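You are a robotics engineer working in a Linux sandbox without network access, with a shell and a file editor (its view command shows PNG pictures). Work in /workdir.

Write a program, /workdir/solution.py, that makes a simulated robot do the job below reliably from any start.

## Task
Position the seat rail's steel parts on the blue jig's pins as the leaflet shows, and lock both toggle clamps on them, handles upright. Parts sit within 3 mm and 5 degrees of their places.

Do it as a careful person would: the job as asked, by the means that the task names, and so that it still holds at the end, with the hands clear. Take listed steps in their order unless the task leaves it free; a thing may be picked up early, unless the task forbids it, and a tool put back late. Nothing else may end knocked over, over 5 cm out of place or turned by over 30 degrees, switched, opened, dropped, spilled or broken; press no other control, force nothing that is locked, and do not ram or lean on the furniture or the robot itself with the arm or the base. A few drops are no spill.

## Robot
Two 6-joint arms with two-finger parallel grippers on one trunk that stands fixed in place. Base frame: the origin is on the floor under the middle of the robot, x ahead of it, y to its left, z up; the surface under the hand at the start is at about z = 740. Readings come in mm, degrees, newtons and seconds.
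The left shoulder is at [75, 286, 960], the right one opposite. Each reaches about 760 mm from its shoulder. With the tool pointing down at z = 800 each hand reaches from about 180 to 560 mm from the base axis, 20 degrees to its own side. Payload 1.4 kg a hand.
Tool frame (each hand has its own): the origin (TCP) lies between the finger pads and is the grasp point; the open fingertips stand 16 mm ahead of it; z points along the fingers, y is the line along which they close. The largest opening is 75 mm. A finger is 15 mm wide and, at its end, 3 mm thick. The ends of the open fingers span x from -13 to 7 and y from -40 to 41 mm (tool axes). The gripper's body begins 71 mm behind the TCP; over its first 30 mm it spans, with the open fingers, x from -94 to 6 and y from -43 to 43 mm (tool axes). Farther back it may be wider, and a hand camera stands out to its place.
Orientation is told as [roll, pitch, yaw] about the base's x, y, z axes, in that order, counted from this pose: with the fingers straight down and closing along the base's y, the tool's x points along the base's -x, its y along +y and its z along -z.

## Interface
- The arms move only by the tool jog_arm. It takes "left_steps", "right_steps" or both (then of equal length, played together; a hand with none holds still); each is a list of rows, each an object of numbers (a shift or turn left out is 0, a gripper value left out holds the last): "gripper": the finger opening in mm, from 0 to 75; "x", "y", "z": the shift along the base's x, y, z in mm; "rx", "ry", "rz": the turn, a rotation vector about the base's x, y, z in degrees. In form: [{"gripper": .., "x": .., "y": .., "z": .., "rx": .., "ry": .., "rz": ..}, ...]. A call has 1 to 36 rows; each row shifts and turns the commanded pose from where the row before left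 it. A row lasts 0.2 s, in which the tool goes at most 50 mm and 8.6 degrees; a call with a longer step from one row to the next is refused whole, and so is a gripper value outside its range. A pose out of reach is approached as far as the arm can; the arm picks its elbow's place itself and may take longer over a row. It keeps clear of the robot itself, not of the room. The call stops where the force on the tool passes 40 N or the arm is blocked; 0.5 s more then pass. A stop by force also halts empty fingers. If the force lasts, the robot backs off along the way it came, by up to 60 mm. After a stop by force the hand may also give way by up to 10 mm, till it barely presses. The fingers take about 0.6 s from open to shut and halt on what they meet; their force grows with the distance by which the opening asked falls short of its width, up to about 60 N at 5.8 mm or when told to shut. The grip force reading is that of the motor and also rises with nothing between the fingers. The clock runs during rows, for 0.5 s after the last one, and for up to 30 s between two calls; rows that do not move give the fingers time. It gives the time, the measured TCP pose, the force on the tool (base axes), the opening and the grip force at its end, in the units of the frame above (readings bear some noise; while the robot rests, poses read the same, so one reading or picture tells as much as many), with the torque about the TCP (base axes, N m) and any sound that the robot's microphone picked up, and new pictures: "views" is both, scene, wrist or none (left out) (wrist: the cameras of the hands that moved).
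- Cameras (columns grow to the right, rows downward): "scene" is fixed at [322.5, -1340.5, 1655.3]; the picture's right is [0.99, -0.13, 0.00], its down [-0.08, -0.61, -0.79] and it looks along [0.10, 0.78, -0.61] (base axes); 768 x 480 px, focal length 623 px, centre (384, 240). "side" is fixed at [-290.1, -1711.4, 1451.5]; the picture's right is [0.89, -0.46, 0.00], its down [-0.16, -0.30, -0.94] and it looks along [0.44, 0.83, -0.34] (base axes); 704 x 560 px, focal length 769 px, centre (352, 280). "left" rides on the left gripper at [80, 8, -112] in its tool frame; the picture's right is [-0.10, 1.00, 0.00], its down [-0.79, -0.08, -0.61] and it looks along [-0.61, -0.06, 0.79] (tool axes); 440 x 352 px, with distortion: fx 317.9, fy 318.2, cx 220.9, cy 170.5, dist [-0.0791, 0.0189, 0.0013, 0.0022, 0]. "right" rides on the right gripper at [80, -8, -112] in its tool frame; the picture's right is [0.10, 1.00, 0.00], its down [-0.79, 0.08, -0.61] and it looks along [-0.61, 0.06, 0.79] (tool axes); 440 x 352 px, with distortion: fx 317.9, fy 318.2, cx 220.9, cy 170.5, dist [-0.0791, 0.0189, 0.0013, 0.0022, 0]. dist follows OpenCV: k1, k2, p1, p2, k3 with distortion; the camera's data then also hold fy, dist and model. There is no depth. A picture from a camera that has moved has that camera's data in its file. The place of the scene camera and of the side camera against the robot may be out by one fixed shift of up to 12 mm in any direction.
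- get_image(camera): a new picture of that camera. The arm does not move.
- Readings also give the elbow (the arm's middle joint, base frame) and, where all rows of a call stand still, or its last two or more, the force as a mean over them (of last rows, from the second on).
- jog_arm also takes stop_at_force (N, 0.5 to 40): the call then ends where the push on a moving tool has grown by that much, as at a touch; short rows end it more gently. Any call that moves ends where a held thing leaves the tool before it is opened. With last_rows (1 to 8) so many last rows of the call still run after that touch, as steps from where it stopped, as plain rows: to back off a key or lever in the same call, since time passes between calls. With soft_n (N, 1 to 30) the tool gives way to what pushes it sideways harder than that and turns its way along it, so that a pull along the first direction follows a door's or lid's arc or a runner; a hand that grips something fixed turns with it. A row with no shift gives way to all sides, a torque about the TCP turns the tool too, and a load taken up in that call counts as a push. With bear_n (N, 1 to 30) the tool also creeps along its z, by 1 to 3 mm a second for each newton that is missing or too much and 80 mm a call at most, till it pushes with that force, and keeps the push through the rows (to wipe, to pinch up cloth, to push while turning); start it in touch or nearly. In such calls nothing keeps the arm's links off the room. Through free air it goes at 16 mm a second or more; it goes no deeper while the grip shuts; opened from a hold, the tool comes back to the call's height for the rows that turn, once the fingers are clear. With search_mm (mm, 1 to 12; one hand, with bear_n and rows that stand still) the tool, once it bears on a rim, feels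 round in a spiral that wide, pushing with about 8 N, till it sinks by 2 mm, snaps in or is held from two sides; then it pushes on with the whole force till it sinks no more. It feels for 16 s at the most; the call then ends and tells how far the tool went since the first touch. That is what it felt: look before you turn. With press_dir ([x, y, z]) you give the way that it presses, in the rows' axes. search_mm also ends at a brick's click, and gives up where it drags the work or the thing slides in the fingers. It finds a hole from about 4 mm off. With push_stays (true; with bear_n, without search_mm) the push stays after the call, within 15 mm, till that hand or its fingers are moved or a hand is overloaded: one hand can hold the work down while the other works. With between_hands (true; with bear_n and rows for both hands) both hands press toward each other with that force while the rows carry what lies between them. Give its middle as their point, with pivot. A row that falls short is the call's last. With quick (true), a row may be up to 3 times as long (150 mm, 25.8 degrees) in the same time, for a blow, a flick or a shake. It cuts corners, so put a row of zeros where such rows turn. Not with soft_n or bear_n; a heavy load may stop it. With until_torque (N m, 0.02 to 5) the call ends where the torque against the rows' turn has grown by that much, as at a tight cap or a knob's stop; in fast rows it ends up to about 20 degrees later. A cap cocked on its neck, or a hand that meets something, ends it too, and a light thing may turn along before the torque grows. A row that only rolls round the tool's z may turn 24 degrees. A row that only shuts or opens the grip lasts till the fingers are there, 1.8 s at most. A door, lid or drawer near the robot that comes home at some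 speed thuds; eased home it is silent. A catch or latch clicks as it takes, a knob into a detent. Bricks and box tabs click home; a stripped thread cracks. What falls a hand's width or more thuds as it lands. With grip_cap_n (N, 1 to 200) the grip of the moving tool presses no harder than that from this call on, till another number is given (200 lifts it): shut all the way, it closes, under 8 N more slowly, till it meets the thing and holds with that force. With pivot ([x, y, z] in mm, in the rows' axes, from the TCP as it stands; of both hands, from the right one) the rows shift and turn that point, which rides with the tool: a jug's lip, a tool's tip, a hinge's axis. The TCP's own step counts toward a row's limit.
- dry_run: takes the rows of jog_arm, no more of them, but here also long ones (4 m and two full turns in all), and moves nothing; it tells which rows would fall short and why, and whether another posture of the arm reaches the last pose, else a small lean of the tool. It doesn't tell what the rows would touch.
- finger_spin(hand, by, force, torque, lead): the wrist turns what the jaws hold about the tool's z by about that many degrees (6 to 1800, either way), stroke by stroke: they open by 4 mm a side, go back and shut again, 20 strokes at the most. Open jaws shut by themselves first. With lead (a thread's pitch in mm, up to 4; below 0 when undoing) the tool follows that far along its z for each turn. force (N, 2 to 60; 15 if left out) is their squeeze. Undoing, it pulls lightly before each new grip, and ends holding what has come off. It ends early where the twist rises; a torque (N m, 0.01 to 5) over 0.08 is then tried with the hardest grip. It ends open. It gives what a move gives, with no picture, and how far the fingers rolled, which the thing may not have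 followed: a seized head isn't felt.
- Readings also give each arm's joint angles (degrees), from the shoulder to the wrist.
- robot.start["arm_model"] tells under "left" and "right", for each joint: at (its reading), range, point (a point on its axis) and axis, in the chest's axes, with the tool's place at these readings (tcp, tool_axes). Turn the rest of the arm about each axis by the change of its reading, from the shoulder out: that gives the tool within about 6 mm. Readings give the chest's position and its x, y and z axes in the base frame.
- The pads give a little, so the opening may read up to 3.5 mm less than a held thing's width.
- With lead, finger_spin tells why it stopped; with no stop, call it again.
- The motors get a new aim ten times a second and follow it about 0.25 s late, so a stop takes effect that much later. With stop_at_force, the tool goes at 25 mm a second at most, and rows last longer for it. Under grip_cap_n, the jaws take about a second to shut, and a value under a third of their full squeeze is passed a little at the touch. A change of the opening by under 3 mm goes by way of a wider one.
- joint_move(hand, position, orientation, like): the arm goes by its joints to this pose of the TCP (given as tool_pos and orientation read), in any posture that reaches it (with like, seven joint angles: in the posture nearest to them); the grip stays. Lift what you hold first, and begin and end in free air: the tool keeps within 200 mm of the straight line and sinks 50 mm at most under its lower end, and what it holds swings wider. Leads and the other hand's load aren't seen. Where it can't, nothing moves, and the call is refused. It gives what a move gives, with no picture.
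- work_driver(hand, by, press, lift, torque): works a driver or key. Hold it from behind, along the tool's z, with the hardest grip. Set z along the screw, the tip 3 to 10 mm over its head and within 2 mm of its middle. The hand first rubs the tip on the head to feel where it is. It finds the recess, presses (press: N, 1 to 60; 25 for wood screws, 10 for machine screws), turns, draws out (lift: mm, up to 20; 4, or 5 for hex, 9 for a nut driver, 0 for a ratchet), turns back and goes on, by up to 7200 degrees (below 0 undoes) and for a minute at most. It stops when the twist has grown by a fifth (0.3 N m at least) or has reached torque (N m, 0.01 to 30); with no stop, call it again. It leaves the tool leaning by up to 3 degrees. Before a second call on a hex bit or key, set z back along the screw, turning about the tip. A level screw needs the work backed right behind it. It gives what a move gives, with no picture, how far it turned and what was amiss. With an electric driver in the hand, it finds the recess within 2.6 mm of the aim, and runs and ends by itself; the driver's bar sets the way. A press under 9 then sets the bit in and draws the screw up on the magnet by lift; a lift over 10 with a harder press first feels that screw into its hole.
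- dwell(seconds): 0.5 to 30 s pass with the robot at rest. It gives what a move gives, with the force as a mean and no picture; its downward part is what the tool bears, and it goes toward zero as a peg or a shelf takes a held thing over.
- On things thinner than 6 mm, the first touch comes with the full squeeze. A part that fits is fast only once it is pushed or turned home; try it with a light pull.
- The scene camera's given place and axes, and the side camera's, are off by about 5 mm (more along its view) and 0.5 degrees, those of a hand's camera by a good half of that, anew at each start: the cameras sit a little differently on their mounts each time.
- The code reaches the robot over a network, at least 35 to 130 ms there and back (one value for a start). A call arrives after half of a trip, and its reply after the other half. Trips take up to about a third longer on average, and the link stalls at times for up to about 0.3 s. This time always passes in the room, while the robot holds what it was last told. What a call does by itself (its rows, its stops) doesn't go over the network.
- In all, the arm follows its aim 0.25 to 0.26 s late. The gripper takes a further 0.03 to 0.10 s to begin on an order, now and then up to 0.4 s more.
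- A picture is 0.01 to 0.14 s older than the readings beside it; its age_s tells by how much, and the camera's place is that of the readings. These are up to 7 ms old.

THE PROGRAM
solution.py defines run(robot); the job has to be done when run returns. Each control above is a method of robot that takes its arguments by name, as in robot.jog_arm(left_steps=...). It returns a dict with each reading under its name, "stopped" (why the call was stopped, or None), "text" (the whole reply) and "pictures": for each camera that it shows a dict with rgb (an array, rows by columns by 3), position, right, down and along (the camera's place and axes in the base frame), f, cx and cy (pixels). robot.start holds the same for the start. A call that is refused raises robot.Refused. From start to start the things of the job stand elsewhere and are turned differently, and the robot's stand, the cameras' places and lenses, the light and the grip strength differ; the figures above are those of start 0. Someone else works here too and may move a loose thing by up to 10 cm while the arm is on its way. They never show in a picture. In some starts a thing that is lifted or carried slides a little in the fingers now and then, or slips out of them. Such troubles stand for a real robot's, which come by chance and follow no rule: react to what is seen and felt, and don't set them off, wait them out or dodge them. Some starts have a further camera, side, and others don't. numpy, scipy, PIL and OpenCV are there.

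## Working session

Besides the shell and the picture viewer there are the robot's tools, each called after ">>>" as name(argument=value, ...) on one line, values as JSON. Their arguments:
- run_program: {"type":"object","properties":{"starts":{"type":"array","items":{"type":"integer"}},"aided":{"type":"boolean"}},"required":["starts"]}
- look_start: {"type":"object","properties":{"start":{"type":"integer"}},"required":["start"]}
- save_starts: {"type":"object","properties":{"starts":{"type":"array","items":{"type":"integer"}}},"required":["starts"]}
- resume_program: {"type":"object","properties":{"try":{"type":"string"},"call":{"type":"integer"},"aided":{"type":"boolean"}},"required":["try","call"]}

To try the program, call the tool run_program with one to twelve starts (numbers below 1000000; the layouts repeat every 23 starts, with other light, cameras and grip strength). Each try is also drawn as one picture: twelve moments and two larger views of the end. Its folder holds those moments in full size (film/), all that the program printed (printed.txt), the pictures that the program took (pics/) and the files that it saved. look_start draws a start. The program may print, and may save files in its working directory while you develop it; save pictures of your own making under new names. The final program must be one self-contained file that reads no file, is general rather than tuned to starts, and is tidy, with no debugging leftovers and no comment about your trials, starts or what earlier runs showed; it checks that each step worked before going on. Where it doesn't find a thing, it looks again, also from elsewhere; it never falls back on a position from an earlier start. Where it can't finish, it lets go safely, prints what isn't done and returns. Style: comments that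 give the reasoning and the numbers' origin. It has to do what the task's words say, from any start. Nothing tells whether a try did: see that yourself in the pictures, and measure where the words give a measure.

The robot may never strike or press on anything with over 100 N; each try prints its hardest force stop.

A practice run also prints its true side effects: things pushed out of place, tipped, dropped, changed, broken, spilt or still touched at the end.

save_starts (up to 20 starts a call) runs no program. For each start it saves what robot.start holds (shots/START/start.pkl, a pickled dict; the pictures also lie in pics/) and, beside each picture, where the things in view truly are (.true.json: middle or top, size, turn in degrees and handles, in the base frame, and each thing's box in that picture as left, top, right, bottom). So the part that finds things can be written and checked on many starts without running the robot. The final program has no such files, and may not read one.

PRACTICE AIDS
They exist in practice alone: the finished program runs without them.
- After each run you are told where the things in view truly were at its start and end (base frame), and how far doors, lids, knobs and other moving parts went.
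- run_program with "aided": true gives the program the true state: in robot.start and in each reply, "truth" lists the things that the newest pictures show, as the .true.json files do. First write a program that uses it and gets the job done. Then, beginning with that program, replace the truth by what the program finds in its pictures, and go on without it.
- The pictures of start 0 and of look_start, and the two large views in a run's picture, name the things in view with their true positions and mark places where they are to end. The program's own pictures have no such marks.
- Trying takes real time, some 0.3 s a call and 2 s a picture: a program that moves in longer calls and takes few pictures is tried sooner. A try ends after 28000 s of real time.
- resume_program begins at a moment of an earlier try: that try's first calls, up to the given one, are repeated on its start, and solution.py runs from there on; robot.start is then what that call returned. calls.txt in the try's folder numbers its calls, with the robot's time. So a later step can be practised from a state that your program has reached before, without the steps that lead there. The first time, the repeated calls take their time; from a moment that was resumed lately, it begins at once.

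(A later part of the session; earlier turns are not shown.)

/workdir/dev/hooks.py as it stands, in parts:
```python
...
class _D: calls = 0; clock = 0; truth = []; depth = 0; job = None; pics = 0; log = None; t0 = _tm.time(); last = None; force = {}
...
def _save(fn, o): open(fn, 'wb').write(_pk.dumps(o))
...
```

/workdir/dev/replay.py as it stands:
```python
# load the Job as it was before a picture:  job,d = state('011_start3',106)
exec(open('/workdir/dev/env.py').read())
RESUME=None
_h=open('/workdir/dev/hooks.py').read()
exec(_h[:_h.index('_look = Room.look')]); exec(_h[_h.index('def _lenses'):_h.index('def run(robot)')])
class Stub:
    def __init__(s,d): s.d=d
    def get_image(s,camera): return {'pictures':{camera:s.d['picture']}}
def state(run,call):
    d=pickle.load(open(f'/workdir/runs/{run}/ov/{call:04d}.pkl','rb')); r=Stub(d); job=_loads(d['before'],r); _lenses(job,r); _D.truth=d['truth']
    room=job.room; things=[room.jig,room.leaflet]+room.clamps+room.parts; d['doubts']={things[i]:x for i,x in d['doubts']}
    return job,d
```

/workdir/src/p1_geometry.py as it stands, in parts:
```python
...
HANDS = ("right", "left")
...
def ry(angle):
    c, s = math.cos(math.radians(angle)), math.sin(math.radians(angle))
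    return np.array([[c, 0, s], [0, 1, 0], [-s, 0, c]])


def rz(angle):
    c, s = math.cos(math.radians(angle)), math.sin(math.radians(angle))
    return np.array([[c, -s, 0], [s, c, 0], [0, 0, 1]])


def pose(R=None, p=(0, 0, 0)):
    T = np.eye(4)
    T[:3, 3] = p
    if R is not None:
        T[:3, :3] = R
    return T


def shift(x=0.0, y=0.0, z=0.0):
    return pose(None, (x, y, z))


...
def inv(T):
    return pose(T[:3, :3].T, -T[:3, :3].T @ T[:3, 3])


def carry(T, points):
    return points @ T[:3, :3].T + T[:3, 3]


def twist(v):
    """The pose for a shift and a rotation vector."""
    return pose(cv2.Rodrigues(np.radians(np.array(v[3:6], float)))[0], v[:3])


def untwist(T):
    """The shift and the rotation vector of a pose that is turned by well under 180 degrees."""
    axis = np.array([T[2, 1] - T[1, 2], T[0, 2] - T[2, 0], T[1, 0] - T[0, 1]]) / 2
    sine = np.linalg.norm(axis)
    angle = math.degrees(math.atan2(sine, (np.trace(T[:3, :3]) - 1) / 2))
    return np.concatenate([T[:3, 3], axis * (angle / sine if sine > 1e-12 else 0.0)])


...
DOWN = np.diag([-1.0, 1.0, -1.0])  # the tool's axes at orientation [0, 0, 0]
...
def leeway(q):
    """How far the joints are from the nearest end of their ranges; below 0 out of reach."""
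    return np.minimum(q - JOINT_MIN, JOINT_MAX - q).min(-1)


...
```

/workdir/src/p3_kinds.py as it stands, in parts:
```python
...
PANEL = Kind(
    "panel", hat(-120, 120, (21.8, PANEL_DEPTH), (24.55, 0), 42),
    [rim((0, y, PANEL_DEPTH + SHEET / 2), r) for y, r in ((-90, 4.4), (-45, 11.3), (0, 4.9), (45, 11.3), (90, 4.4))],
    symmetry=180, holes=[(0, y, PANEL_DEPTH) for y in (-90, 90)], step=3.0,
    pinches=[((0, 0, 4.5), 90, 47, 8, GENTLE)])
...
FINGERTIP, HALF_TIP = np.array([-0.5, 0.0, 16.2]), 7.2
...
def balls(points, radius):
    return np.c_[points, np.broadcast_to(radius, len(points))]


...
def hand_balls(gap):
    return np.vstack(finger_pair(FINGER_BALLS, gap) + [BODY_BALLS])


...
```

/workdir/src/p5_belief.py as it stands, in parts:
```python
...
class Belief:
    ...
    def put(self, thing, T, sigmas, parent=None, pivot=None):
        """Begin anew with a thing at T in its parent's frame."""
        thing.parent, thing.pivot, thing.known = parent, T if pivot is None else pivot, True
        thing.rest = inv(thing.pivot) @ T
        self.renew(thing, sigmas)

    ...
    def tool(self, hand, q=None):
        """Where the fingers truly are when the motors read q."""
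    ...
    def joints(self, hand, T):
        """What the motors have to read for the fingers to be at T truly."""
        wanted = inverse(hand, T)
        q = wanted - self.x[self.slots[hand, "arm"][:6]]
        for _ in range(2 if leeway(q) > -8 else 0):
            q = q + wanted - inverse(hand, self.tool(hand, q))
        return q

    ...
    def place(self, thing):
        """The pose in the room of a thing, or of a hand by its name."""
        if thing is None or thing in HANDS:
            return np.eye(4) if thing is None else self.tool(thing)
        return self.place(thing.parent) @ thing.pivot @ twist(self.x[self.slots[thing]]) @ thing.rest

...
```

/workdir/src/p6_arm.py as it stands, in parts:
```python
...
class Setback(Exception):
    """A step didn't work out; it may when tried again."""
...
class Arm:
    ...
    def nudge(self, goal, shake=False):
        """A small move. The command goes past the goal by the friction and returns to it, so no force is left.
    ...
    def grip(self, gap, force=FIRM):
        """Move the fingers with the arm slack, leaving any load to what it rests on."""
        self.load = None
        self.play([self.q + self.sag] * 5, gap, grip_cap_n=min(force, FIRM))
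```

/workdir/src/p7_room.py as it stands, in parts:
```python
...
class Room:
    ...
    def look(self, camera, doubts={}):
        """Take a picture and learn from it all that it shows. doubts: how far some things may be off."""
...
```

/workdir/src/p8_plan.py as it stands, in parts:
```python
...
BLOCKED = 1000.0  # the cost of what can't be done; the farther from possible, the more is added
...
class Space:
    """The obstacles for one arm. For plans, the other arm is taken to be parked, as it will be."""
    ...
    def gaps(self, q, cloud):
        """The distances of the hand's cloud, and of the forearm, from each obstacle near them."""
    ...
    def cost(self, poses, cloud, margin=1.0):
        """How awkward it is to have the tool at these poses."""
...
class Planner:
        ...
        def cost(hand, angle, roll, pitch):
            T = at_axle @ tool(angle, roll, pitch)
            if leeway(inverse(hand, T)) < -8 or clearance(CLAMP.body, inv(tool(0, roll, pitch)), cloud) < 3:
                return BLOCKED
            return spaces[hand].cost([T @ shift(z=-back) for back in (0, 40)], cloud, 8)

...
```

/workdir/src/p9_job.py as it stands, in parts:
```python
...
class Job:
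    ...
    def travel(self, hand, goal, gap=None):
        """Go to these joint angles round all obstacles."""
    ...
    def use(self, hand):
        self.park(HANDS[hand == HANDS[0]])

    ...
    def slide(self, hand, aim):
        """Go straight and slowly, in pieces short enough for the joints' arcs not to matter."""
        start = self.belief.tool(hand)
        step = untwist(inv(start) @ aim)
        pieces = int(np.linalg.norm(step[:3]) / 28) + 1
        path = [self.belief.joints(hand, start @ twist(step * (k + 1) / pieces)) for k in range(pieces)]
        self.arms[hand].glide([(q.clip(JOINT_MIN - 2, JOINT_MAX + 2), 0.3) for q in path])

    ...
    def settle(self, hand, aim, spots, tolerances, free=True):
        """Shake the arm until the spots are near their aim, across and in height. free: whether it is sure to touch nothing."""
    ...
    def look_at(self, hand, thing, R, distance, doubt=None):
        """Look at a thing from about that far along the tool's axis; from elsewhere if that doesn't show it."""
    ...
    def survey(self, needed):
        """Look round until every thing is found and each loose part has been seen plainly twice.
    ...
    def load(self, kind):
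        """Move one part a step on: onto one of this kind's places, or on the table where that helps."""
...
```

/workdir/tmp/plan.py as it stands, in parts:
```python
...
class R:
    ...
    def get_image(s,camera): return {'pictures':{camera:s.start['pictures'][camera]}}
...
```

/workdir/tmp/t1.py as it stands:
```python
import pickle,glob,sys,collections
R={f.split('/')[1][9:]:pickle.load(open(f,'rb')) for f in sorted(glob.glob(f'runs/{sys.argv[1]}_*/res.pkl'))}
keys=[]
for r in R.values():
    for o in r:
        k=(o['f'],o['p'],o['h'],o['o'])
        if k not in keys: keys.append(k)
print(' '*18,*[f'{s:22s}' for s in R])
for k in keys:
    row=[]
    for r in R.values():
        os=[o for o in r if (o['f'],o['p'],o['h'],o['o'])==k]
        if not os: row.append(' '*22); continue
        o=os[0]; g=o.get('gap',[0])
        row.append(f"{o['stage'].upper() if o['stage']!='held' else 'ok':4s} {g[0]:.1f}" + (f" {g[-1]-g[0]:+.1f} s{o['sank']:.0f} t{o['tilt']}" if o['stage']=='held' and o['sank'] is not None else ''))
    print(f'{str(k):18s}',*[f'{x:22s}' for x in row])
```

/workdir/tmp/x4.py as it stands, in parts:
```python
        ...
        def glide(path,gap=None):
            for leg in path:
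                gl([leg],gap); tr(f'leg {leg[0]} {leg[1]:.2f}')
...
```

```bash
cd /workdir; python3 tmp/t1.py 032; python3 - <<'E'
import pickle,glob
for f in sorted(glob.glob('runs/033_*/res.pkl')):
    r=pickle.load(open(f,'rb'))
    for o in r[:3]: print(f[5:16],{k:(round(v,1) if isinstance(v,float) else v) for k,v in o.items()})
for f in sorted(glob.glob('runs/032_*/res.pkl')):
    r=pickle.load(open(f,'rb'))
    print(f[5:16],[(o['f'],o.get('F')) for o in r[:10]])
E
ls tmp/x*.py; cat tmp/x6.py
```

```text
                   10                     11                     15                     19                     26                     7                     
(200, 0, 4.5, 0)   COME 0.0               ok   48.1 +0.0 s0 t2   ok   48.0 +0.0 s0 t3   ok   48.0 +0.0 s-0 t3  JERK 47.6              COME 0.0              
(200, 0, 4.5, 10)  LIFT 48.3              ok   48.0 +0.0 s0 t2   ok   48.1 +0.0 s0 t2   ok   48.1 +0.0 s-0 t3  JERK 47.5              ok   48.3 +0.0 s-0 t3 
(200, 0, 4.5, -10) LIFT 48.0              ok   47.9 +0.0 s-0 t2  ok   47.9 +0.0 s0 t2   ok   48.3 +0.0 s-0 t2  JERK 47.9              ok   48.2 +0.0 s-1 t2 
(200, 0, 4.5, 20)  LIFT 48.1              ok   48.4 -1.2 s8 t12  ok   48.0 +0.1 s1 t3   ok   48.2 +0.0 s-0 t3  JERK 48.0              ok   48.5 -1.0 s7 t13 
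(200, 0, 4.5, -20) LIFT 48.5              ok   48.1 -1.0 s7 t11  ok   48.1 +0.0 s-0 t2  LIFT 48.0              JERK 47.3              ok   48.3 -0.2 s0 t2  
(200, 0, 4.5, 30)  LIFT 48.0              ok   48.2 -1.1 s8 t8   ok   48.2 -0.8 s8 t11  ok   48.1 -0.8 s9 t13  LIFT 47.5              ok   48.3 -0.9 s9 t13 
(200, 0, 4.5, -30) LIFT 48.0              ok   48.3 -1.0 s8 t11  ok   47.9 -0.7 s8 t11  ok   48.0 +0.0 s0 t2   ok   47.8 -4.6 s15 t8  ok   47.9 -0.4 s9 t13 
(38, 0, 4.5, 0)    ok   48.2 -0.8 s2 t1   ok   48.0 +0.0 s0 t1   ok   48.0 +0.0 s-0 t2  ok   48.5 +0.0 s-0 t2  ok   47.7 +0.0 s-0 t3  ok   48.0 +0.0 s-0 t2 
(38, 0, 4.5, 10)   JERK 48.2              ok   47.3 -0.5 s6 t8   ok   48.5 +0.0 s-0 t3  ok   48.4 +0.0 s-0 t2  JERK 47.8              ok   48.5 +0.0 s0 t3  
(38, 0, 4.5, -10)  LIFT 48.3              ok   48.2 -0.1 s0 t1   ok   48.2 +0.0 s-0 t2  ok   48.5 -0.1 s-0 t2  JERK 47.9              ok   48.3 +0.0 s0 t2  
(38, 0, 4.5, 20)   JERK 48.4              ok   48.2 -1.1 s7 t7   ok   48.4 -0.8 s6 t11  ok   48.4 -1.1 s8 t13  JERK 48.1              ok   48.2 -0.7 s8 t14 
(38, 0, 4.5, -20)  LIFT 48.4              ok   47.7 -0.9 s7 t11  ok   48.0 -1.1 s6 t11  ok   48.4 +0.0 s0 t2   JERK 48.0              ok   48.5 +0.0 s0 t2  
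(38, 0, 4.5, 30)   JERK 48.4              ok   48.3 -1.4 s8 t9   ok   48.3 -1.1 s9 t13  ok   48.4 -0.7 s8 t11  JERK 47.8              ok   48.0 -0.9 s9 t10 
(38, 0, 4.5, -30)  LIFT 48.4              ok   48.5 -1.0 s8 t10  ok   48.3 -1.0 s8 t11  ok   48.5 -0.6 s7 t12  JERK 47.8              ok   48.2 -0.8 s8 t12 
(23, 0, 4.5, 0)    ok   48.1 +0.0 s0 t2   ok   48.6 +0.0 s0 t2   ok   48.5 +0.0 s-1 t2  LIFT 48.5              ok   48.2 -0.2 s1 t3   ok   48.7 +0.0 s-0 t2 
(23, 0, 4.5, 10)   LIFT 48.3              LIFT 48.2              ok   48.2 +0.0 s0 t3   ok   48.8 +0.0 s0 t2   LIFT 48.4              ok   48.8 +0.0 s-0 t3 
(23, 0, 4.5, -10)  LIFT 48.8              ok   48.4 +0.0 s1 t1   ok   48.4 +0.1 s-1 t2  ok   48.5 +0.0 s-0 t2  LIFT 47.9              ok   48.7 +0.0 s0 t2  
(23, 0, 4.5, 20)   LIFT 48.8              JERK 46.7              ok   48.2 -1.3 s8 t13  COME 0.0               LIFT 48.6              ok   48.8 -1.4 s7 t12 
(23, 0, 4.5, -20)  LIFT 48.7              ok   48.1 -1.6 s9 t11  ok   48.2 -1.0 s7 t12  ok   48.5 -0.9 s7 t12  LIFT 48.1              ok   48.7 -1.1 s7 t14 
(23, 0, 4.5, -30)  LIFT 48.7              ok   48.4 -1.7 s11 t11                        ok   48.8 -1.1 s9 t13  JERK 48.1              ok   48.5 -0.8 s8 t10 
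(200, 0, 2, 0)     COME 0.0                                                             COME 0.0               LIFT 48.1              COME 0.0              
(200, 0, 2, 15)    COME 0.0                                                             COME 0.0               COME 0.0               COME 0.0              
(23, 0, 2, 0)      COME 0.0                                                             COME 0.0               COME 0.0               COME 0.0              
(23, 0, 2, 15)     COME 0.0                                                             COME 0.0               COME 0.0               COME 0.0              
(200, 0, 8, 0)     LIFT 46.1                                                            ok   47.5 +0.0 s-0 t3  JERK 46.6              ok   46.7 +0.0 s0 t2  
(200, 0, 8, 15)    LIFT 47.3                                                            ok   47.2 +0.0 s-0 t2  JERK 46.7              ok   47.4 +0.0 s0 t2  
(23, 0, 8, 0)      ok   47.1 +0.0 s0 t1                                                 ok   47.8 +0.0 s-0 t2  ok   47.0 +0.0 s-1 t3  ok   48.1 +0.0 s-1 t2 
(200, 12, 3, 0)    COME 0.0                                                             COME 0.0               LIFT 47.8              COME 0.0              
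(200, 12, 3, -8)   LIFT 48.1                                                            COME 0.0               LIFT 47.7              COME 0.0              
(200, 12, 3, 8)    COME 0.0                                                             COME 0.0               JERK 47.5              COME 0.0              
(200, 12, 3, -16)  COME 0.0                                                                                    LIFT 47.6              COME 0.0              
(23, 12, 3, 0)     LIFT 48.5                                                            COME 0.0               LIFT 48.4              ok   48.4 +0.0 s0 t2  
(23, 12, 3, -8)    COME 0.0                                                             COME 0.0               LIFT 48.3              COME 0.0              
(23, 12, 3, 8)     COME 0.0                                                             COME 0.0               LIFT 48.2              COME 0.0              
(23, 12, 3, -16)   LIFT 48.4                                                                                   LIFT 48.4              ok   48.3 -1.0 s5 t13 
(200, 35, 3, 0)    LIFT 48.1                                                            COME 0.0               LIFT 47.7              ok   48.1 +0.0 s0 t3  
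(200, 35, 3, -8)   LIFT 48.0                                                            COME 0.0               LIFT 47.6              ok   47.9 +0.0 s-0 t3 
(200, 35, 3, 8)    LIFT 48.0                                                            COME 0.0               LIFT 48.2              ok   47.9 +0.0 s-0 t3 
(200, 35, 3, -16)  LIFT 48.1                                                            COME 0.0               LIFT 47.7              ok   48.0 +0.0 s0 t2  
(23, 35, 3, 0)     LIFT 48.2                                                            COME 0.0               LIFT 48.1              ok   48.3 +0.0 s0 t3  
(23, 35, 3, -8)    LIFT 48.2                                                            COME 0.0               LIFT 48.3              ok   48.0 +0.0 s-0 t3 
(23, 35, 3, 8)     LIFT 48.4                                                            COME 0.0               LIFT 48.4              ok   48.3 -0.9 s5 t13 
(23, 35, 3, -16)   LIFT 48.5                                                            COME 0.0               LIFT 47.7              ok   48.5 -1.1 s5 t13 
(23, 0, 4.5, 30)                                                 ok   48.2 -1.0 s8 t11  ok   48.7 -1.0 s8 t11  LIFT 48.4              ok   48.5 -1.1 s9 t12 
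(23, 0, 8, 15)                                                                          ok   46.8 -2.3 s10 t11 LIFT 47.0              ok   47.4 -1.5 s7 t13 
(200, -30, 3, 0)                                                                        COME 0.0               LIFT 47.5                                    
(200, -30, 3, -8)                                                                       COME 0.0               LIFT 47.3                                    
(200, -30, 3, 8)                                                                        ok   47.9 +0.0 s-0 t1  LIFT 47.8                                    
(200, -30, 3, -16)                                                                      COME 0.0               LIFT 47.9                                    
(23, -30, 3, 0)                                                                         COME 0.0               LIFT 48.5                                    
(23, -30, 3, -8)                                                                        COME 0.0               LIFT 48.1                                    
(23, -30, 3, 8)                                                                         ok   48.5 +0.0 s0 t2   LIFT 48.1                                    
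(23, -30, 3, -16)                                                                       ok   48.1 -0.3 s5 t12  LIFT 48.1                                    
(200, -12, 3, 0)                                                                        COME 0.0               LIFT 47.8              COME 0.0              
(200, -12, 3, -8)                                                                       COME 0.0               LIFT 47.5              COME 0.0              
(200, -12, 3, 8)                                                                        COME 0.0               LIFT 47.9              COME 0.0              
(200, -12, 3, -16)                                                                      COME 0.0               ok   48.1 -4.6 s13 t10 COME 0.0              
(23, -12, 3, 0)                                                                         COME 0.0               LIFT 47.9              COME 0.0              
(23, -12, 3, -8)                                                                        COME 0.0               LIFT 48.4              COME 0.0              
(23, -12, 3, 8)                                                                         COME 0.0               LIFT 48.1              COME 0.0              
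(23, -12, 3, -16)                                                                       COME 0.0               LIFT 47.9              COME 0.0              
033_start10 {'f': 200, 'p': 'A', 'h': 3, 'o': 0, 'stage': 'held', 'high': [np.float64(-0.3), np.float64(-0.9), np.float64(0.8)], 'miss': [-0.1, -0.2, -0.8, 0.1, -0.0, -0.1], 'gap': [70.3, 69.8, 69.8, 69.8], 'F': 49.0, 'rose': np.float64(0.1), 'tilt': 1, 'sank': np.float64(1.2)}
033_start10 {'f': 200, 'p': 'A', 'h': 4, 'o': 0, 'stage': 'jerk', 'high': [np.float64(0.6), np.float64(0.5), np.float64(0.6)], 'miss': [-0.6, 0.7, -0.6, 0.1, 0.1, -0.2], 'gap': [70.9, 69.8], 'F': 49.1, 'rose': np.float64(0.3), 'why': 'stopped in row 8 (right hand): the held thing left the tool;'}
033_start10 {'f': 200, 'p': 'E', 'h': 6, 'o': 0, 'stage': 'lift', 'high': [np.float64(2.6), np.float64(2.4), np.float64(2.4)], 'miss': [-0.5, 0.5, -2.5, -0.4, 0.1, -0.1], 'gap': [64.7], 'F': 49.8, 'rose': np.float64(-0.1), 'why': 'stopped in row 4 (right hand): the held thing left the tool;'}
033_start19 {'f': 200, 'p': 'A', 'h': 3, 'o': 0, 'stage': 'jerk', 'high': [np.float64(1.4), np.float64(0.7), np.float64(-0.5)], 'miss': [0.4, -0.0, 0.5, -0.0, 0.1, -0.1], 'gap': [71.1, 70.0], 'F': 58.0, 'rose': np.float64(0.1), 'why': 'stopped in row 10 (right hand): the held thing left the tool'}
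033_start19 {'f': 200, 'p': 'A', 'h': 4, 'o': 0, 'stage': 'held', 'high': [np.float64(-0.8), np.float64(-0.3), np.float64(0.1)], 'miss': [-0.1, 0.2, -0.1, -0.0, -0.1, -0.1], 'gap': [71.5, 70.1, 70.1, 69.6], 'F': 57.8, 'rose': np.float64(0.2), 'tilt': 8, 'sank': np.float64(1.4)}
033_start19 {'f': 200, 'p': 'E', 'h': 6, 'o': 0, 'stage': 'lift', 'high': [np.float64(3.1), np.float64(3.0), np.float64(3.2)], 'miss': [-0.5, 0.9, -3.1, -0.4, 0.1, -0.2], 'gap': [64.7], 'F': 57.9, 'rose': np.float64(0.0), 'why': 'stopped in row 4 (right hand): the held thing left the tool;'}
033_start26 {'f': 200, 'p': 'A', 'h': 3, 'o': 0, 'stage': 'held', 'high': [np.float64(0.4), np.float64(-0.4), np.float64(-1.3)], 'miss': [0.8, 0.5, 1.3, -0.1, 0.1, 0.1], 'gap': [71.9, 70.0, 70.0, 69.9], 'F': 57.4, 'rose': np.float64(0.1), 'tilt': 8, 'sank': np.float64(1.7)}
033_start26 {'f': 200, 'p': 'A', 'h': 4, 'o': 0, 'stage': 'held', 'high': [np.float64(-0.3), np.float64(-0.3), np.float64(-0.7)], 'miss': [0.8, 0.3, 0.7, -0.1, 0.2, 0.1], 'gap': [71.9, 71.8, 71.4, 71.4], 'F': 57.5, 'rose': np.float64(0.4), 'tilt': 1, 'sank': np.float64(-0.4)}
033_start26 {'f': 200, 'p': 'E', 'h': 6, 'o': 0, 'stage': 'lift', 'high': [np.float64(2.3), np.float64(2.1), np.float64(1.8)], 'miss': [-0.1, 0.0, -1.8, -0.2, 0.2, -0.1], 'gap': [64.7], 'F': 57.7, 'rose': np.float64(-0.1), 'why': 'stopped in row 4 (right hand): the held thing left the tool;'}
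032_start10 [(200, None), (200, 49.7), (200, 49.8), (200, 49.7), (200, 50.4), (200, 50.6), (200, 50.1), (38, 34.0), (38, 34.0), (38, 33.3)]
032_start11 [(200, 50.0), (200, 50.5), (200, 49.9), (200, 49.7), (200, 50.0), (200, 49.8), (200, 50.3), (38, 34.3), (38, 34.0), (38, 34.1)]
032_start15 [(200, 51.3), (200, 50.8), (200, 51.1), (200, 51.0), (200, 51.4), (200, 50.9), (200, 51.2), (38, 33.9), (38, 30.1), (38, 30.4)]
032_start19 [(200, 57.8), (200, 57.6), (200, 58.4), (200, 57.8), (200, 57.6), (200, 57.6), (200, 57.9), (38, 33.0), (38, 33.9), (38, 34.5)]
032_start26 [(200, 58.3), (200, 58.4), (200, 57.9), (200, 58.2), (200, 58.3), (200, 57.7), (200, 58.5), (38, 34.2), (38, 34.3), (38, 33.8)]
032_start7/ [(200, None), (200, 52.3), (200, 53.1), (200, 53.1), (200, 52.8), (200, 53.8), (200, 52.9), (38, 35.2), (38, 35.1), (38, 32.1)]
tmp/x1.py
tmp/x2.py
tmp/x3.py
tmp/x4.py
tmp/x5.py
tmp/x6.py
tmp/x7.py
TRIALS=[(f,0,4.5,o) for f in (200,38,23) for o in (0,10,-10,20,-20,30,-30)]+[(f,0,h,o) for h in (2,8) for f in (200,23) for o in (0,15)]+[(f,p,3,o) for p in (-30,-12,12,35) for f in (200,23) for o in (0,-8,8,-16)]
def experiment(job, robot):
    room, belief = job.room, job.belief
    job.survey([PANEL]); part=next(p for p in room.parts if p.kind is PANEL)
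    sps={h:Space(room,h,skip=[part]) for h in HANDS}
    def mk(flip,p,h,o):
        g=Grip.shaped(PANEL,((0,0,h),90+flip,47,8,23),np.eye(4),p)
        low=np.array([6.7 if p>0 else -7.7 if p<0 else -0.5,0,16.2])
        X=(pose(rz(90+flip))[:3,0]); now=carry(g.pose,low)@X
        return shift(*X*(o-now))@g.pose
    cost=lambda hand,flip,p,h=4.5,o=0: sps[hand].cost([shift(z=z)@room.place(part)@mk(flip,p,h,o) for z in (0,60)],hand_balls(61))
    hand,flip=min(((h,f) for h in HANDS for f in (0,180)),key=lambda a:cost(*a,0)); arm=job.arms[hand]
    job.use(hand); job.look_at(hand,part,(room.place(part)@mk(flip,0,4.5,0))[:3,:3],105)
    def tr():
        t=robot.get_image(camera=hand)['truth']; t=t['things'] if isinstance(t,dict) else t
        return next((x for x in t if 'panel' in x['name']),None)
    t0=tr(); P0=room.place(part)
    job.travel(hand,belief.joints(hand,shift(z=35)@P0@mk(flip,0,4.5,0)),61); res=[]
    for n,(f,p,h,o) in enumerate(TRIALS):
        if cost(hand,flip,p,h,o)>=BLOCKED: continue
        aim=lambda z: shift(z=z)@room.place(part)@mk(flip,p,h,o)
        out=dict(f=f,p=p,h=h,o=o,stage='come')
        try:
            job.slide(hand,aim(18))
            if n%4==0: job.settle(hand,aim(18),FINGERTIP[None],(2,3))
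            job.slide(hand,aim(6)); job.settle(hand,aim(0),FINGERTIP[None],(1.5,1.0),free=False)
            out['miss']=untwist(inv(aim(0))@belief.tool(hand))[:3].round(1).tolist(); z0=belief.tool(hand)[2,3]
            arm.grip(0,f); out['gap']=[arm.gap]; out['F']=_D.last[hand+'_gripper_force']; out['rose']=round(belief.tool(hand)[2,3]-z0,1); out['stage']='lift'
            arm.load=PANEL.weight,np.array([0,0,10.]); T=belief.tool(hand)
            job.slide(hand,shift(z=22)@T); out['gap'].append(arm.gap); out['stage']='jerk'
            q=arm.q.copy(); up=belief.joints(hand,shift(z=55)@T); b=arm.bias(q)
            arm.play([up+b,up+b,q+b,q+b,up+b,q+b,q+b+(0,0,0,4,0,0),q+b-(0,0,0,4,0,0),q+b+(0,0,0,0,4,0),q+b-(0,0,0,0,4,0),q+b,q+b]); out['gap'].append(arm.gap)
            t=tr(); out['tilt']=t and t['tilt']; out['sank']=t and round(belief.tool(hand)[2,3]-z0-(t['centre'][2]-t0['centre'][2]),1); out['stage']='held'
            job.slide(hand,shift(z=1)@T)
        except Setback as e: out['why']=str(e)[:60]
        try:
            arm.grip(61); job.slide(hand,shift(z=20)@belief.tool(hand))
        except Setback: pass
        res.append(out); _save('res.pkl',res)
        t=tr()
        if t is None or t['tilt']>2: print('ended',n,t); break
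        d=(t['yaw']-t0['yaw']+90)%180-90
        belief.put(part,shift(*(np.array(t['centre'])-t0['centre'])*(1,1,0))@P0@pose(rz(d)),[.1]*6)
```

```bash
cd /workdir; for d in runs/0[0-2]*; do n=$(grep -c "left the tool" $d/printed.txt 2>/dev/null); [ "$n" != "0" ] && [ -n "$n" ] && echo $d $n; done; ls runs | awk -F_ '{a[$1]=a[$1]" "substr($2,6)} END{for(k in a) print k,a[k]}' | sort; cat dev/hooks.py; cat dev/wraps.py; cat dev/build.sh; cat tmp/h2.py
```

```text
runs/011_start3 1
runs/019_start10 14
runs/019_start15 1
runs/027_start10 1
runs/027_start26 1
003  20
004  3
005  3
006  3
007  3
008  0 1 2
009  0 1
010  0 12 13 22 5 9
011  1 3
012  0 1 2 4 5 6
013  21
014  0 2 4 5
015  2
016  2
017  2 25 48 71
018  2 25
019  10 11 14 15 16 17 7 8
020  10
021  10
022  10
023  15
024  2 25
025  2 25
026  2
027  10 15 18 19 26 28 7 8
028  26
029  26
030  26
031  26
032  10 11 15 19 26 7
033  10 19 26


# ======================================================================= DEV HOOKS
import pickle as _pk, time as _tm, os as _os, traceback as _tb, io as _io, sys as _sys
np.set_printoptions(precision=1, suppress=True, linewidth=200)
_NAMES = {'deep rail channel': CHANNEL, 'shallow closing panel': PANEL, 'dark bulkhead': BULKHEAD, 'weld nut': NUT, 'seat bracket': SEAT, 'belt bracket': BELT}
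class _D: calls = 0; clock = 0; truth = []; depth = 0; job = None; pics = 0; log = None; t0 = _tm.time(); last = None; force = {}
def _log(*a):
    if _D.log is None: _D.log = open('dev.txt', 'w')
    print(f"[{_D.calls:4d} {_D.clock:6.0f}s]" + '  ' * _D.depth, *a, file=_D.log, flush=True)
class _Robot:
    def __init__(s, r): s.r = r; s.start = r.start; s.Refused = r.Refused
    def __getattr__(s, n):
        f = getattr(s.r, n)
        def g(**k):
            rep = f(**k); _D.calls += 1; _D.clock = rep.get('clock', _D.clock); _D.last = rep
            if n == 'get_image':
                t = rep.get('truth'); _D.truth = (t.get('things', []) if isinstance(t, dict) else t) or []
            if n != 'get_image' and (rep.get('stopped') or any(w in rep['text'] for w in ('reach', 'short', 'sound', 'heard', 'thud', 'click'))):
                _log('!!', rep.get('stopped'), '|', ' / '.join(l for l in rep['text'].split('\n') if not l.startswith(('left_', 'right_', 'chest', 'clock', 'stopped in')))[:400])
            return rep
        return g
def _desc(a):
    if isinstance(a, Thing): return a.kind.name
    if isinstance(a, Kind): return a.name
    if isinstance(a, str): return a
    if isinstance(a, Place): return f"{'jig' if a.jig else 'table'}{a.pose[:3,3]}@{math.degrees(math.atan2(a.pose[1,0],a.pose[0,0])):.0f}"
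    if isinstance(a, Grip): return f"grip(w{a.width} pitch{-math.degrees(math.asin(a.pose[2,0])):.0f}" + ('' if np.allclose(a.pose, a.coming) else f" askew{untwist(inv(a.pose)@a.coming)[3:].round()} way{a.way}") + ')'
    if isinstance(a, (int, float)): return f"{a:.1f}"
    return ''
def _wrap(cls, name, after=None):
    f = getattr(cls, name)
    def g(s, *a, **k):
        if not after: _log(name, *filter(None, map(_desc, a)))
        _D.depth += 1; c = _tm.process_time(); n = _D.calls
        try: r = f(s, *a, **k)
        except Setback as e:
            _D.depth -= 1; _log(name, 'SETBACK', e); raise
        _D.depth -= 1
        if after: _log(name, after(s, r, *a, **k), f"({_D.calls-n} calls, cpu {_tm.process_time()-c:.1f})")
        return r
    setattr(cls, name, g)
def _cl(room, c):
    return f" angle {room.angle(c, CLAMP_AXLES[room.clamps.index(c)]):.1f} true {[t['now'] for t in _D.truth if t['name'].endswith('clamp')]}"
def _err(room, part):
    T = room.place(part); c = [t for t in _D.truth if _NAMES.get(t['name']) is part.kind]
    if not c: return ''
    pts = carry(T, np.vstack(part.kind.body.solids)); m = carry(T, part.kind.body.middle)
    t = min(c, key=lambda t: np.linalg.norm(m - t['centre'])); per = 360 / len(part.kind.turns)
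    dy = (math.degrees(math.atan2(T[1, 0], T[0, 0])) - (t['yaw'] - 90) + per / 2) % per - per / 2
    return f" e{m - t['centre']} {dy:.0f}d tilt{math.degrees(math.acos(min(1,T[2,2]))):.0f}/{t['tilt']}"
def _after_look(room, view, camera, doubts={}):
    k = 2 if camera in HANDS else 1
    im = (255 * (view.rgb / 255.) ** 0.7).astype(np.uint8); im[view.mask > 0] = im[view.mask > 0] * 0.8
    im = cv2.resize(im, None, fx=k, fy=k, interpolation=cv2.INTER_CUBIC); out = []
    for th in [room.jig, room.leaflet] + room.clamps + room.parts:
        if not th.known: continue
        T = inv(room.belief.camera(camera)) @ room.place(th); tr = Trace(view, th.kind, T, room.blockers(camera, th))
        if len(tr.points):
            for u in (tr.at(T)[0] + .5) * k - .5: cv2.circle(im, tuple(np.rint(u * 16).astype(int)), 10, (255, 0, 0) if th.fit else (0, 255, 255), -1, cv2.LINE_AA, 4)
        if th.fit and (th.parent in HANDS or th in doubts or th is room.jig or (th in room.parts and th.parent is None and th.sightings < 2 and th.fit.share > .6)):
            out.append(f"{th.kind.name[:5]}{'*' if th.parent in HANDS else ''} q{th.fit.quality:.2f} sh{th.fit.share:.1f} s{th.fit.surprise:.0f}{'D' if th.fit.doubt is not None else ''}" + (_err(room, th) if th in room.parts else _cl(room, th) if th in room.clamps else ''))
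        elif th in doubts: out.append(f"{th.kind.name[:5]} NOFIT")
    _os.makedirs('ov', exist_ok=True); cv2.imwrite(f'ov/{_D.calls:04d}.jpg', im[..., ::-1], [1, 88])
    _save(f'ov/{_D.calls:04d}.pkl', dict(before=_D.before, picture=_D.last['pictures'][camera], camera=camera, truth=_D.truth, doubts=[(([room.jig, room.leaflet] + room.clamps + room.parts).index(t), d) for t, d in doubts.items()]))
    return f"{camera}: " + '; '.join(out) + (f" missing {[t.kind.name[:4] for t in room.missing()]}" if room.missing() else '')
_G = {k: v for k, v in globals().items() if isinstance(v, Kind)}
_CLS = {k: v for k, v in globals().items() if isinstance(v, type) and k[0] != '_'}
class _P(_pk.Pickler):
    def persistent_id(s, o):
        if isinstance(o, Kind): return next(k for k, v in _G.items() if v is o)
        if isinstance(o, _Robot): return 'robot'
        if isinstance(o, type) and _CLS.get(o.__name__) is o: return 'class ' + o.__name__
        if isinstance(o, View) and not hasattr(o, '_keep'): return 'none'
class _U(_pk.Unpickler):
    def persistent_load(s, i): return s.robot if i == 'robot' else None if i == 'none' else _CLS[i[6:]] if i.startswith('class ') else _G[i]
def _dumps(o):
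    b = _io.BytesIO(); _P(b).dump(o); return b.getvalue()
def _loads(b, robot):
    u = _U(_io.BytesIO(b)); u.robot = robot; return u.load()
def _save(fn, o): open(fn, 'wb').write(_pk.dumps(o))
_look = Room.look
def _look2(s, *a, **k):
    _D.before = _dumps(_D.job); return _look(s, *a, **k)
Room.look = _look2
_wrap(Room, 'look', _after_look)
exec(open('/workdir/dev/wraps.py').read())
def _lenses(job, robot):
    job.room.lenses = {h: View(h, _pk.loads(open('/workdir/tmp/lens.pkl', 'rb').read())[h]) for h in HANDS}
    for v in job.room.lenses.values(): v.mask[300:] = 1; v.mask[200:, :110] = 1; v.mask[200:, 330:] = 1
_run, _Job = run, Job
def run(robot):
    global Job
    robot = _Robot(robot); _os.makedirs('ov', exist_ok=True)
    if RESUME:
        d = _pk.load(open(f'/workdir/runs/{RESUME[0]}/ov/{RESUME[1]:04d}.pkl', 'rb')); _D.calls = RESUME[1] - 1
        job = _loads(d['before'], robot); _lenses(job, robot)
    else: job = _Job(robot)
    if 'experiment' in globals(): _D.job = job; return experiment(job, robot)
    _D.job = job; Job = lambda r: job; work = job.work
    def work2():
        try: work()
        except Exception: _log(_tb.format_exc()); print(_tb.format_exc()[-500:]); raise
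    _Job.work = lambda s: work2()
    _run(robot)
    print(f"END calls {_D.calls} clock {_D.clock:.0f} cpu {_tm.process_time():.0f} real {_tm.time() - _D.t0:.0f}")
for _n in ('survey', 'pick', 'put', 'back_off', 'look_at', 'lock'): _wrap(Job, _n)
_wrap(Job, 'travel', lambda s, r, hand, goal, gap=None: f"{hand} {s.belief.tool(hand)[:3,3]} q{goal.round()} off{s.arms[hand].q-goal} legs{getattr(_D,'legs',0)}")
_wrap(Job, 'settle', lambda s, r, hand, aim, spots, tol, free=True: f"tol {tol} miss {np.array(s.miss(hand,aim,spots))} sag{s.arms[hand].sag}")
_wrap(Job, 'press', lambda s, r, hand, aim, spots, tol: f"tol {tol} miss {np.array(s.miss(hand,aim,spots))}")
_wrap(Job, 'slide', lambda s, r, hand, aim: f"miss {untwist(inv(aim)@s.belief.tool(hand))} F{np.array(_D.last[hand+'_wrist_force'])}")
_wrap(Arm, 'nudge', lambda s, r, goal, shake=False: f"{'shake ' if shake else ''}off {s.q-goal} dp {forward(s.hand,s.q)[:3,3]-forward(s.hand,goal)[:3,3]} F{np.array(_D.last[s.hand+'_wrist_force'])}")
_wrap(Arm, 'grip', lambda s, r, gap, force=200: f"{gap} cap {force:.0f} -> {s.gap} {_D.last[s.hand+'_gripper_force']}N")
_wrap(Planner, 'next_move', lambda s, r, parts: f"{s.room.place(r[1])[:3,3]} -> " + ' '.join(map(_desc, r)))
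_wrap(Job, 'seated', lambda s, r, part, hand, place: f"{r} {part.kind.name} {untwist(inv(s.planner.pose_of(place)) @ s.room.place(part))}")
_route = Space.route
def _route2(s, goal, cloud, margin):
    r = _route(s, goal, cloud, margin); _D.legs = r and [round(x[1]) for x in r]
    if r is None: _log('ROUTE None', margin); _save(f'ov/route{_D.calls:04d}.pkl', dict(before=_dumps(_D.job), hand=s.hand, goal=goal, cloud=cloud, margin=margin))
    return r
Space.route = _route2
_anchor = Arm.anchor
def _anchor2(s):
    q, n = s.q, _D.calls; _anchor(s)
    if _D.calls == n or np.abs(s.q - q).max() > 0.5: _log('anchor', 'REFUSED' if _D.calls == n else s.q - q)
Arm.anchor = _anchor2
#!/bin/bash
# build.sh            dev build     build.sh TRY CALL   dev build that resumes     build.sh final
cd /workdir
cat src/p*.py > solution.py
if [ "$1" != final ]; then
  if [ -n "$1" ]; then echo "RESUME = ('$1', $2)" >> solution.py; else echo "RESUME = None" >> solution.py; fi
  cat dev/hooks.py $3 >> solution.py
fi
python3 -m py_compile solution.py && rm -rf __pycache__
exec(open('/workdir/dev/replay.py').read())
import re
for run in sys.argv[1:]:
    calls=[int(m.group(1)) for l in open(f'/workdir/runs/{run}/dev.txt') if (m:=re.match(r'\[ *(\d+).* look .*\* q',l))]
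    out=[];last=-99
    for call in calls:
        try: d=pickle.load(open(f'/workdir/runs/{run}/ov/{call:04d}.pkl','rb')); job=_loads(d['before'],None)
        except Exception as e: continue
        room=job.room; h=d['camera']; p=room.held(h)
        if not p: continue
        c=[t for t in d['truth'] if _NAMES.get(t['name']) is p.kind]
        if not c: continue
        T=job.belief.tool(h); t=min(c,key=lambda t: np.linalg.norm(T[:3,3]-t['centre']))
        nominal=carry(T@inv(p.grip.pose),p.kind.body.middle)[2]
        if call-last>14: out.append(' '+p.kind.name[:2]+':')
        last=call; out.append(f"{nominal-t['centre'][2]:.0f}"+(f"/{t['tilt']}" if t['tilt']>4 else '')+',')
    print(run,''.join(out),flush=True)
```

```bash
cd /workdir; cat > tmp/x8.py <<'E'
TRIALS=[(200,'W',4.5,0),(30,'W',4.5,0),(200,'A',3.3,0),(200,'T',1.7,0),(200,'A',4.5,6),(200,'T',2.7,0),(25,'A',3.3,0),(22,'W',4.5,0),(200,'T',3.7,0),(200,'A',3.3,0),(38,'W',4.5,0),(25,'A',4.5,6),(30,'W',4.5,0),(200,'A',5.5,12),(25,'T',2.2,0)]
def experiment(job, robot):
    room, belief = job.room, job.belief
    job.survey([PANEL]); part=next(p for p in room.parts if p.kind is PANEL)
    sps={h:Space(room,h,skip=[part]) for h in HANDS}
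    def mk(hand,p,h,pitch):
        flip=flips[hand,p=='A']
        if p=='A':
            # h: depth of the front corner; the finger's width at the rim's level is centred
            c,s=math.cos(math.radians(pitch)),math.sin(math.radians(pitch))
            back=max(h-14.4*s,0); front=h*s/c; width=front+14.4*c+back*math.tan(math.radians(43-pitch))
            return shift(0,0,15.4-h)@pose(rz(flip))@shift(-(width/2-front))@pose(ry(sign*pitch)@DOWN)@shift(-6.7,0,-16.2)
        return shift(0,0,h if p=='W' else 15.4-h)@pose(rz(90+flip)@DOWN)@shift(*-FINGERTIP)
    sign=1 if carry(pose(ry(10)@DOWN),np.array([6.7,0,16.2]))[2]<carry(pose(ry(10)@DOWN),np.array([-7.7,0,16.2]))[2] else -1
    flips={}; costs={}
    for hand in HANDS:
        for a in (False,True):
            c=[]
            for f in (0,180):
                flips[hand,a]=f; c.append(sps[hand].cost([shift(z=z)@room.place(part)@mk(hand,'A' if a else 'W',4.5*(not a),0) for z in (1,60)],hand_balls(75 if a else 61)))
            flips[hand,a]=180*(c[1]<c[0]); costs[hand,a]=min(c)
    hand=min(HANDS,key=lambda h:costs[h,0]+costs[h,1]); arm=job.arms[hand]; print(costs)
    job.use(hand)
    def tr():
        t=robot.get_image(camera=hand)['truth']; t=t['things'] if isinstance(t,dict) else t
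        return next((x for x in t if 'panel' in x['name']),None)
    res=[]
    for n,(f,p,h,o) in enumerate(TRIALS):
        if costs[hand,p=='A']>=BLOCKED: continue
        aim=lambda z: shift(z=z)@room.place(part)@mk(hand,p,h,o)
        out=dict(f=f,p=p,h=h,o=o,stage='come'); wide=75 if p=='A' else 61
        try:
            job.look_at(hand,part,aim(0)[:3,:3],105,doubt=np.array([15,15,.3,.1,.1,10])); job.travel(hand,belief.joints(hand,aim(35)),wide); room.look(hand)
            t0,P0=tr(),room.place(part)
            job.slide(hand,aim(18)); job.settle(hand,aim(18),FINGERTIP[None],(1,3) if p=='A' else (2,3))
            job.slide(hand,aim(7)); job.settle(hand,aim(0),FINGERTIP[None],(1.0,0.6) if p!='W' else (2,2),free=False)
            out['miss']=untwist(inv(aim(0))@belief.tool(hand)).round(1).tolist(); z0=belief.tool(hand)[2,3]
            arm.grip(0,f); out['gap']=[arm.gap]; out['F']=_D.last[hand+'_gripper_force']; out['stage']='lift'
            if arm.gap<40 or (p=='A' and arm.gap<66): out['stage']='miss'; raise Setback('miss')
            arm.load=PANEL.weight,np.array([0,0,10.]); T=belief.tool(hand)
            job.slide(hand,shift(z=45)@T); out['gap'].append(arm.gap); out['stage']='way'
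            q=arm.q.copy(); cloud=np.vstack([hand_balls(wide),balls(carry(inv(T)@P0,PANEL.skin),0)]); sp=Space(room,hand,skip=[part],plan=False)
            rng=np.random.default_rng(n); here=belief.tool(hand)
            for k in range(3):
                path=[]
                while len(path)<4:
                    g=belief.joints(hand,shift(*rng.uniform(-60,60,2),rng.uniform(0,15))@here@twist([0,0,0,*rng.uniform(-1,1,3)*(8,5,20)]))
                    if leeway(g)>1 and sp.gaps(g,cloud).min()>min(15,sp.gaps(q,cloud).min()-2): path.append((g,0.7))
                arm.glide(path+[(q,0.7)]); out['gap'].append(arm.gap); out['stage']=f'way{k+1}'
            for k in range(3): arm.nudge(q,shake=True)
            out['gap'].append(arm.gap)
            t=tr(); out['tilt']=t and t['tilt']; out['sank']=t and round(belief.tool(hand)[2,3]-z0-(t['centre'][2]-t0['centre'][2]),1); out['stage']='held'
            job.slide(hand,shift(z=12)@T); job.slide(hand,shift(z=1)@T)
        except Setback as e: out['why']=str(e)[:60]
        try:
            arm.grip(wide); job.slide(hand,shift(z=35)@belief.tool(hand))
        except Setback: pass
        res.append(out); _save('res.pkl',res)
        t=tr()
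        if t is None or t['tilt']>2: print('ended',n,t); break
        d=(t['yaw']-t0['yaw']+90)%180-90
        belief.put(part,shift(*(np.array(t['centre'])-t0['centre'])*(1,1,0))@P0@pose(rz(d)),[1,1,.3,.1,.1,1])
E
cat > tmp/t2.py <<'E'
import pickle,glob,sys
for f in sorted(glob.glob(f'runs/{sys.argv[1]}_*/res.pkl')):
    print(f.split('/')[1])
    for o in pickle.load(open(f,'rb')):
        print(f"  {o['f']:3d} {o['p']} {o['h']} {o['o']:2d} {o['stage'].upper() if o['stage']!='held' else 'ok':5s}", *o.get('gap',[]), 's',o.get('sank'),'t',o.get('tilt'), o.get('miss',[])[:3], o.get('why','')[:30] if o['stage']=='come' else '')
E
dev/build.sh "" "" tmp/x8.py
```

```text
(no output)
```

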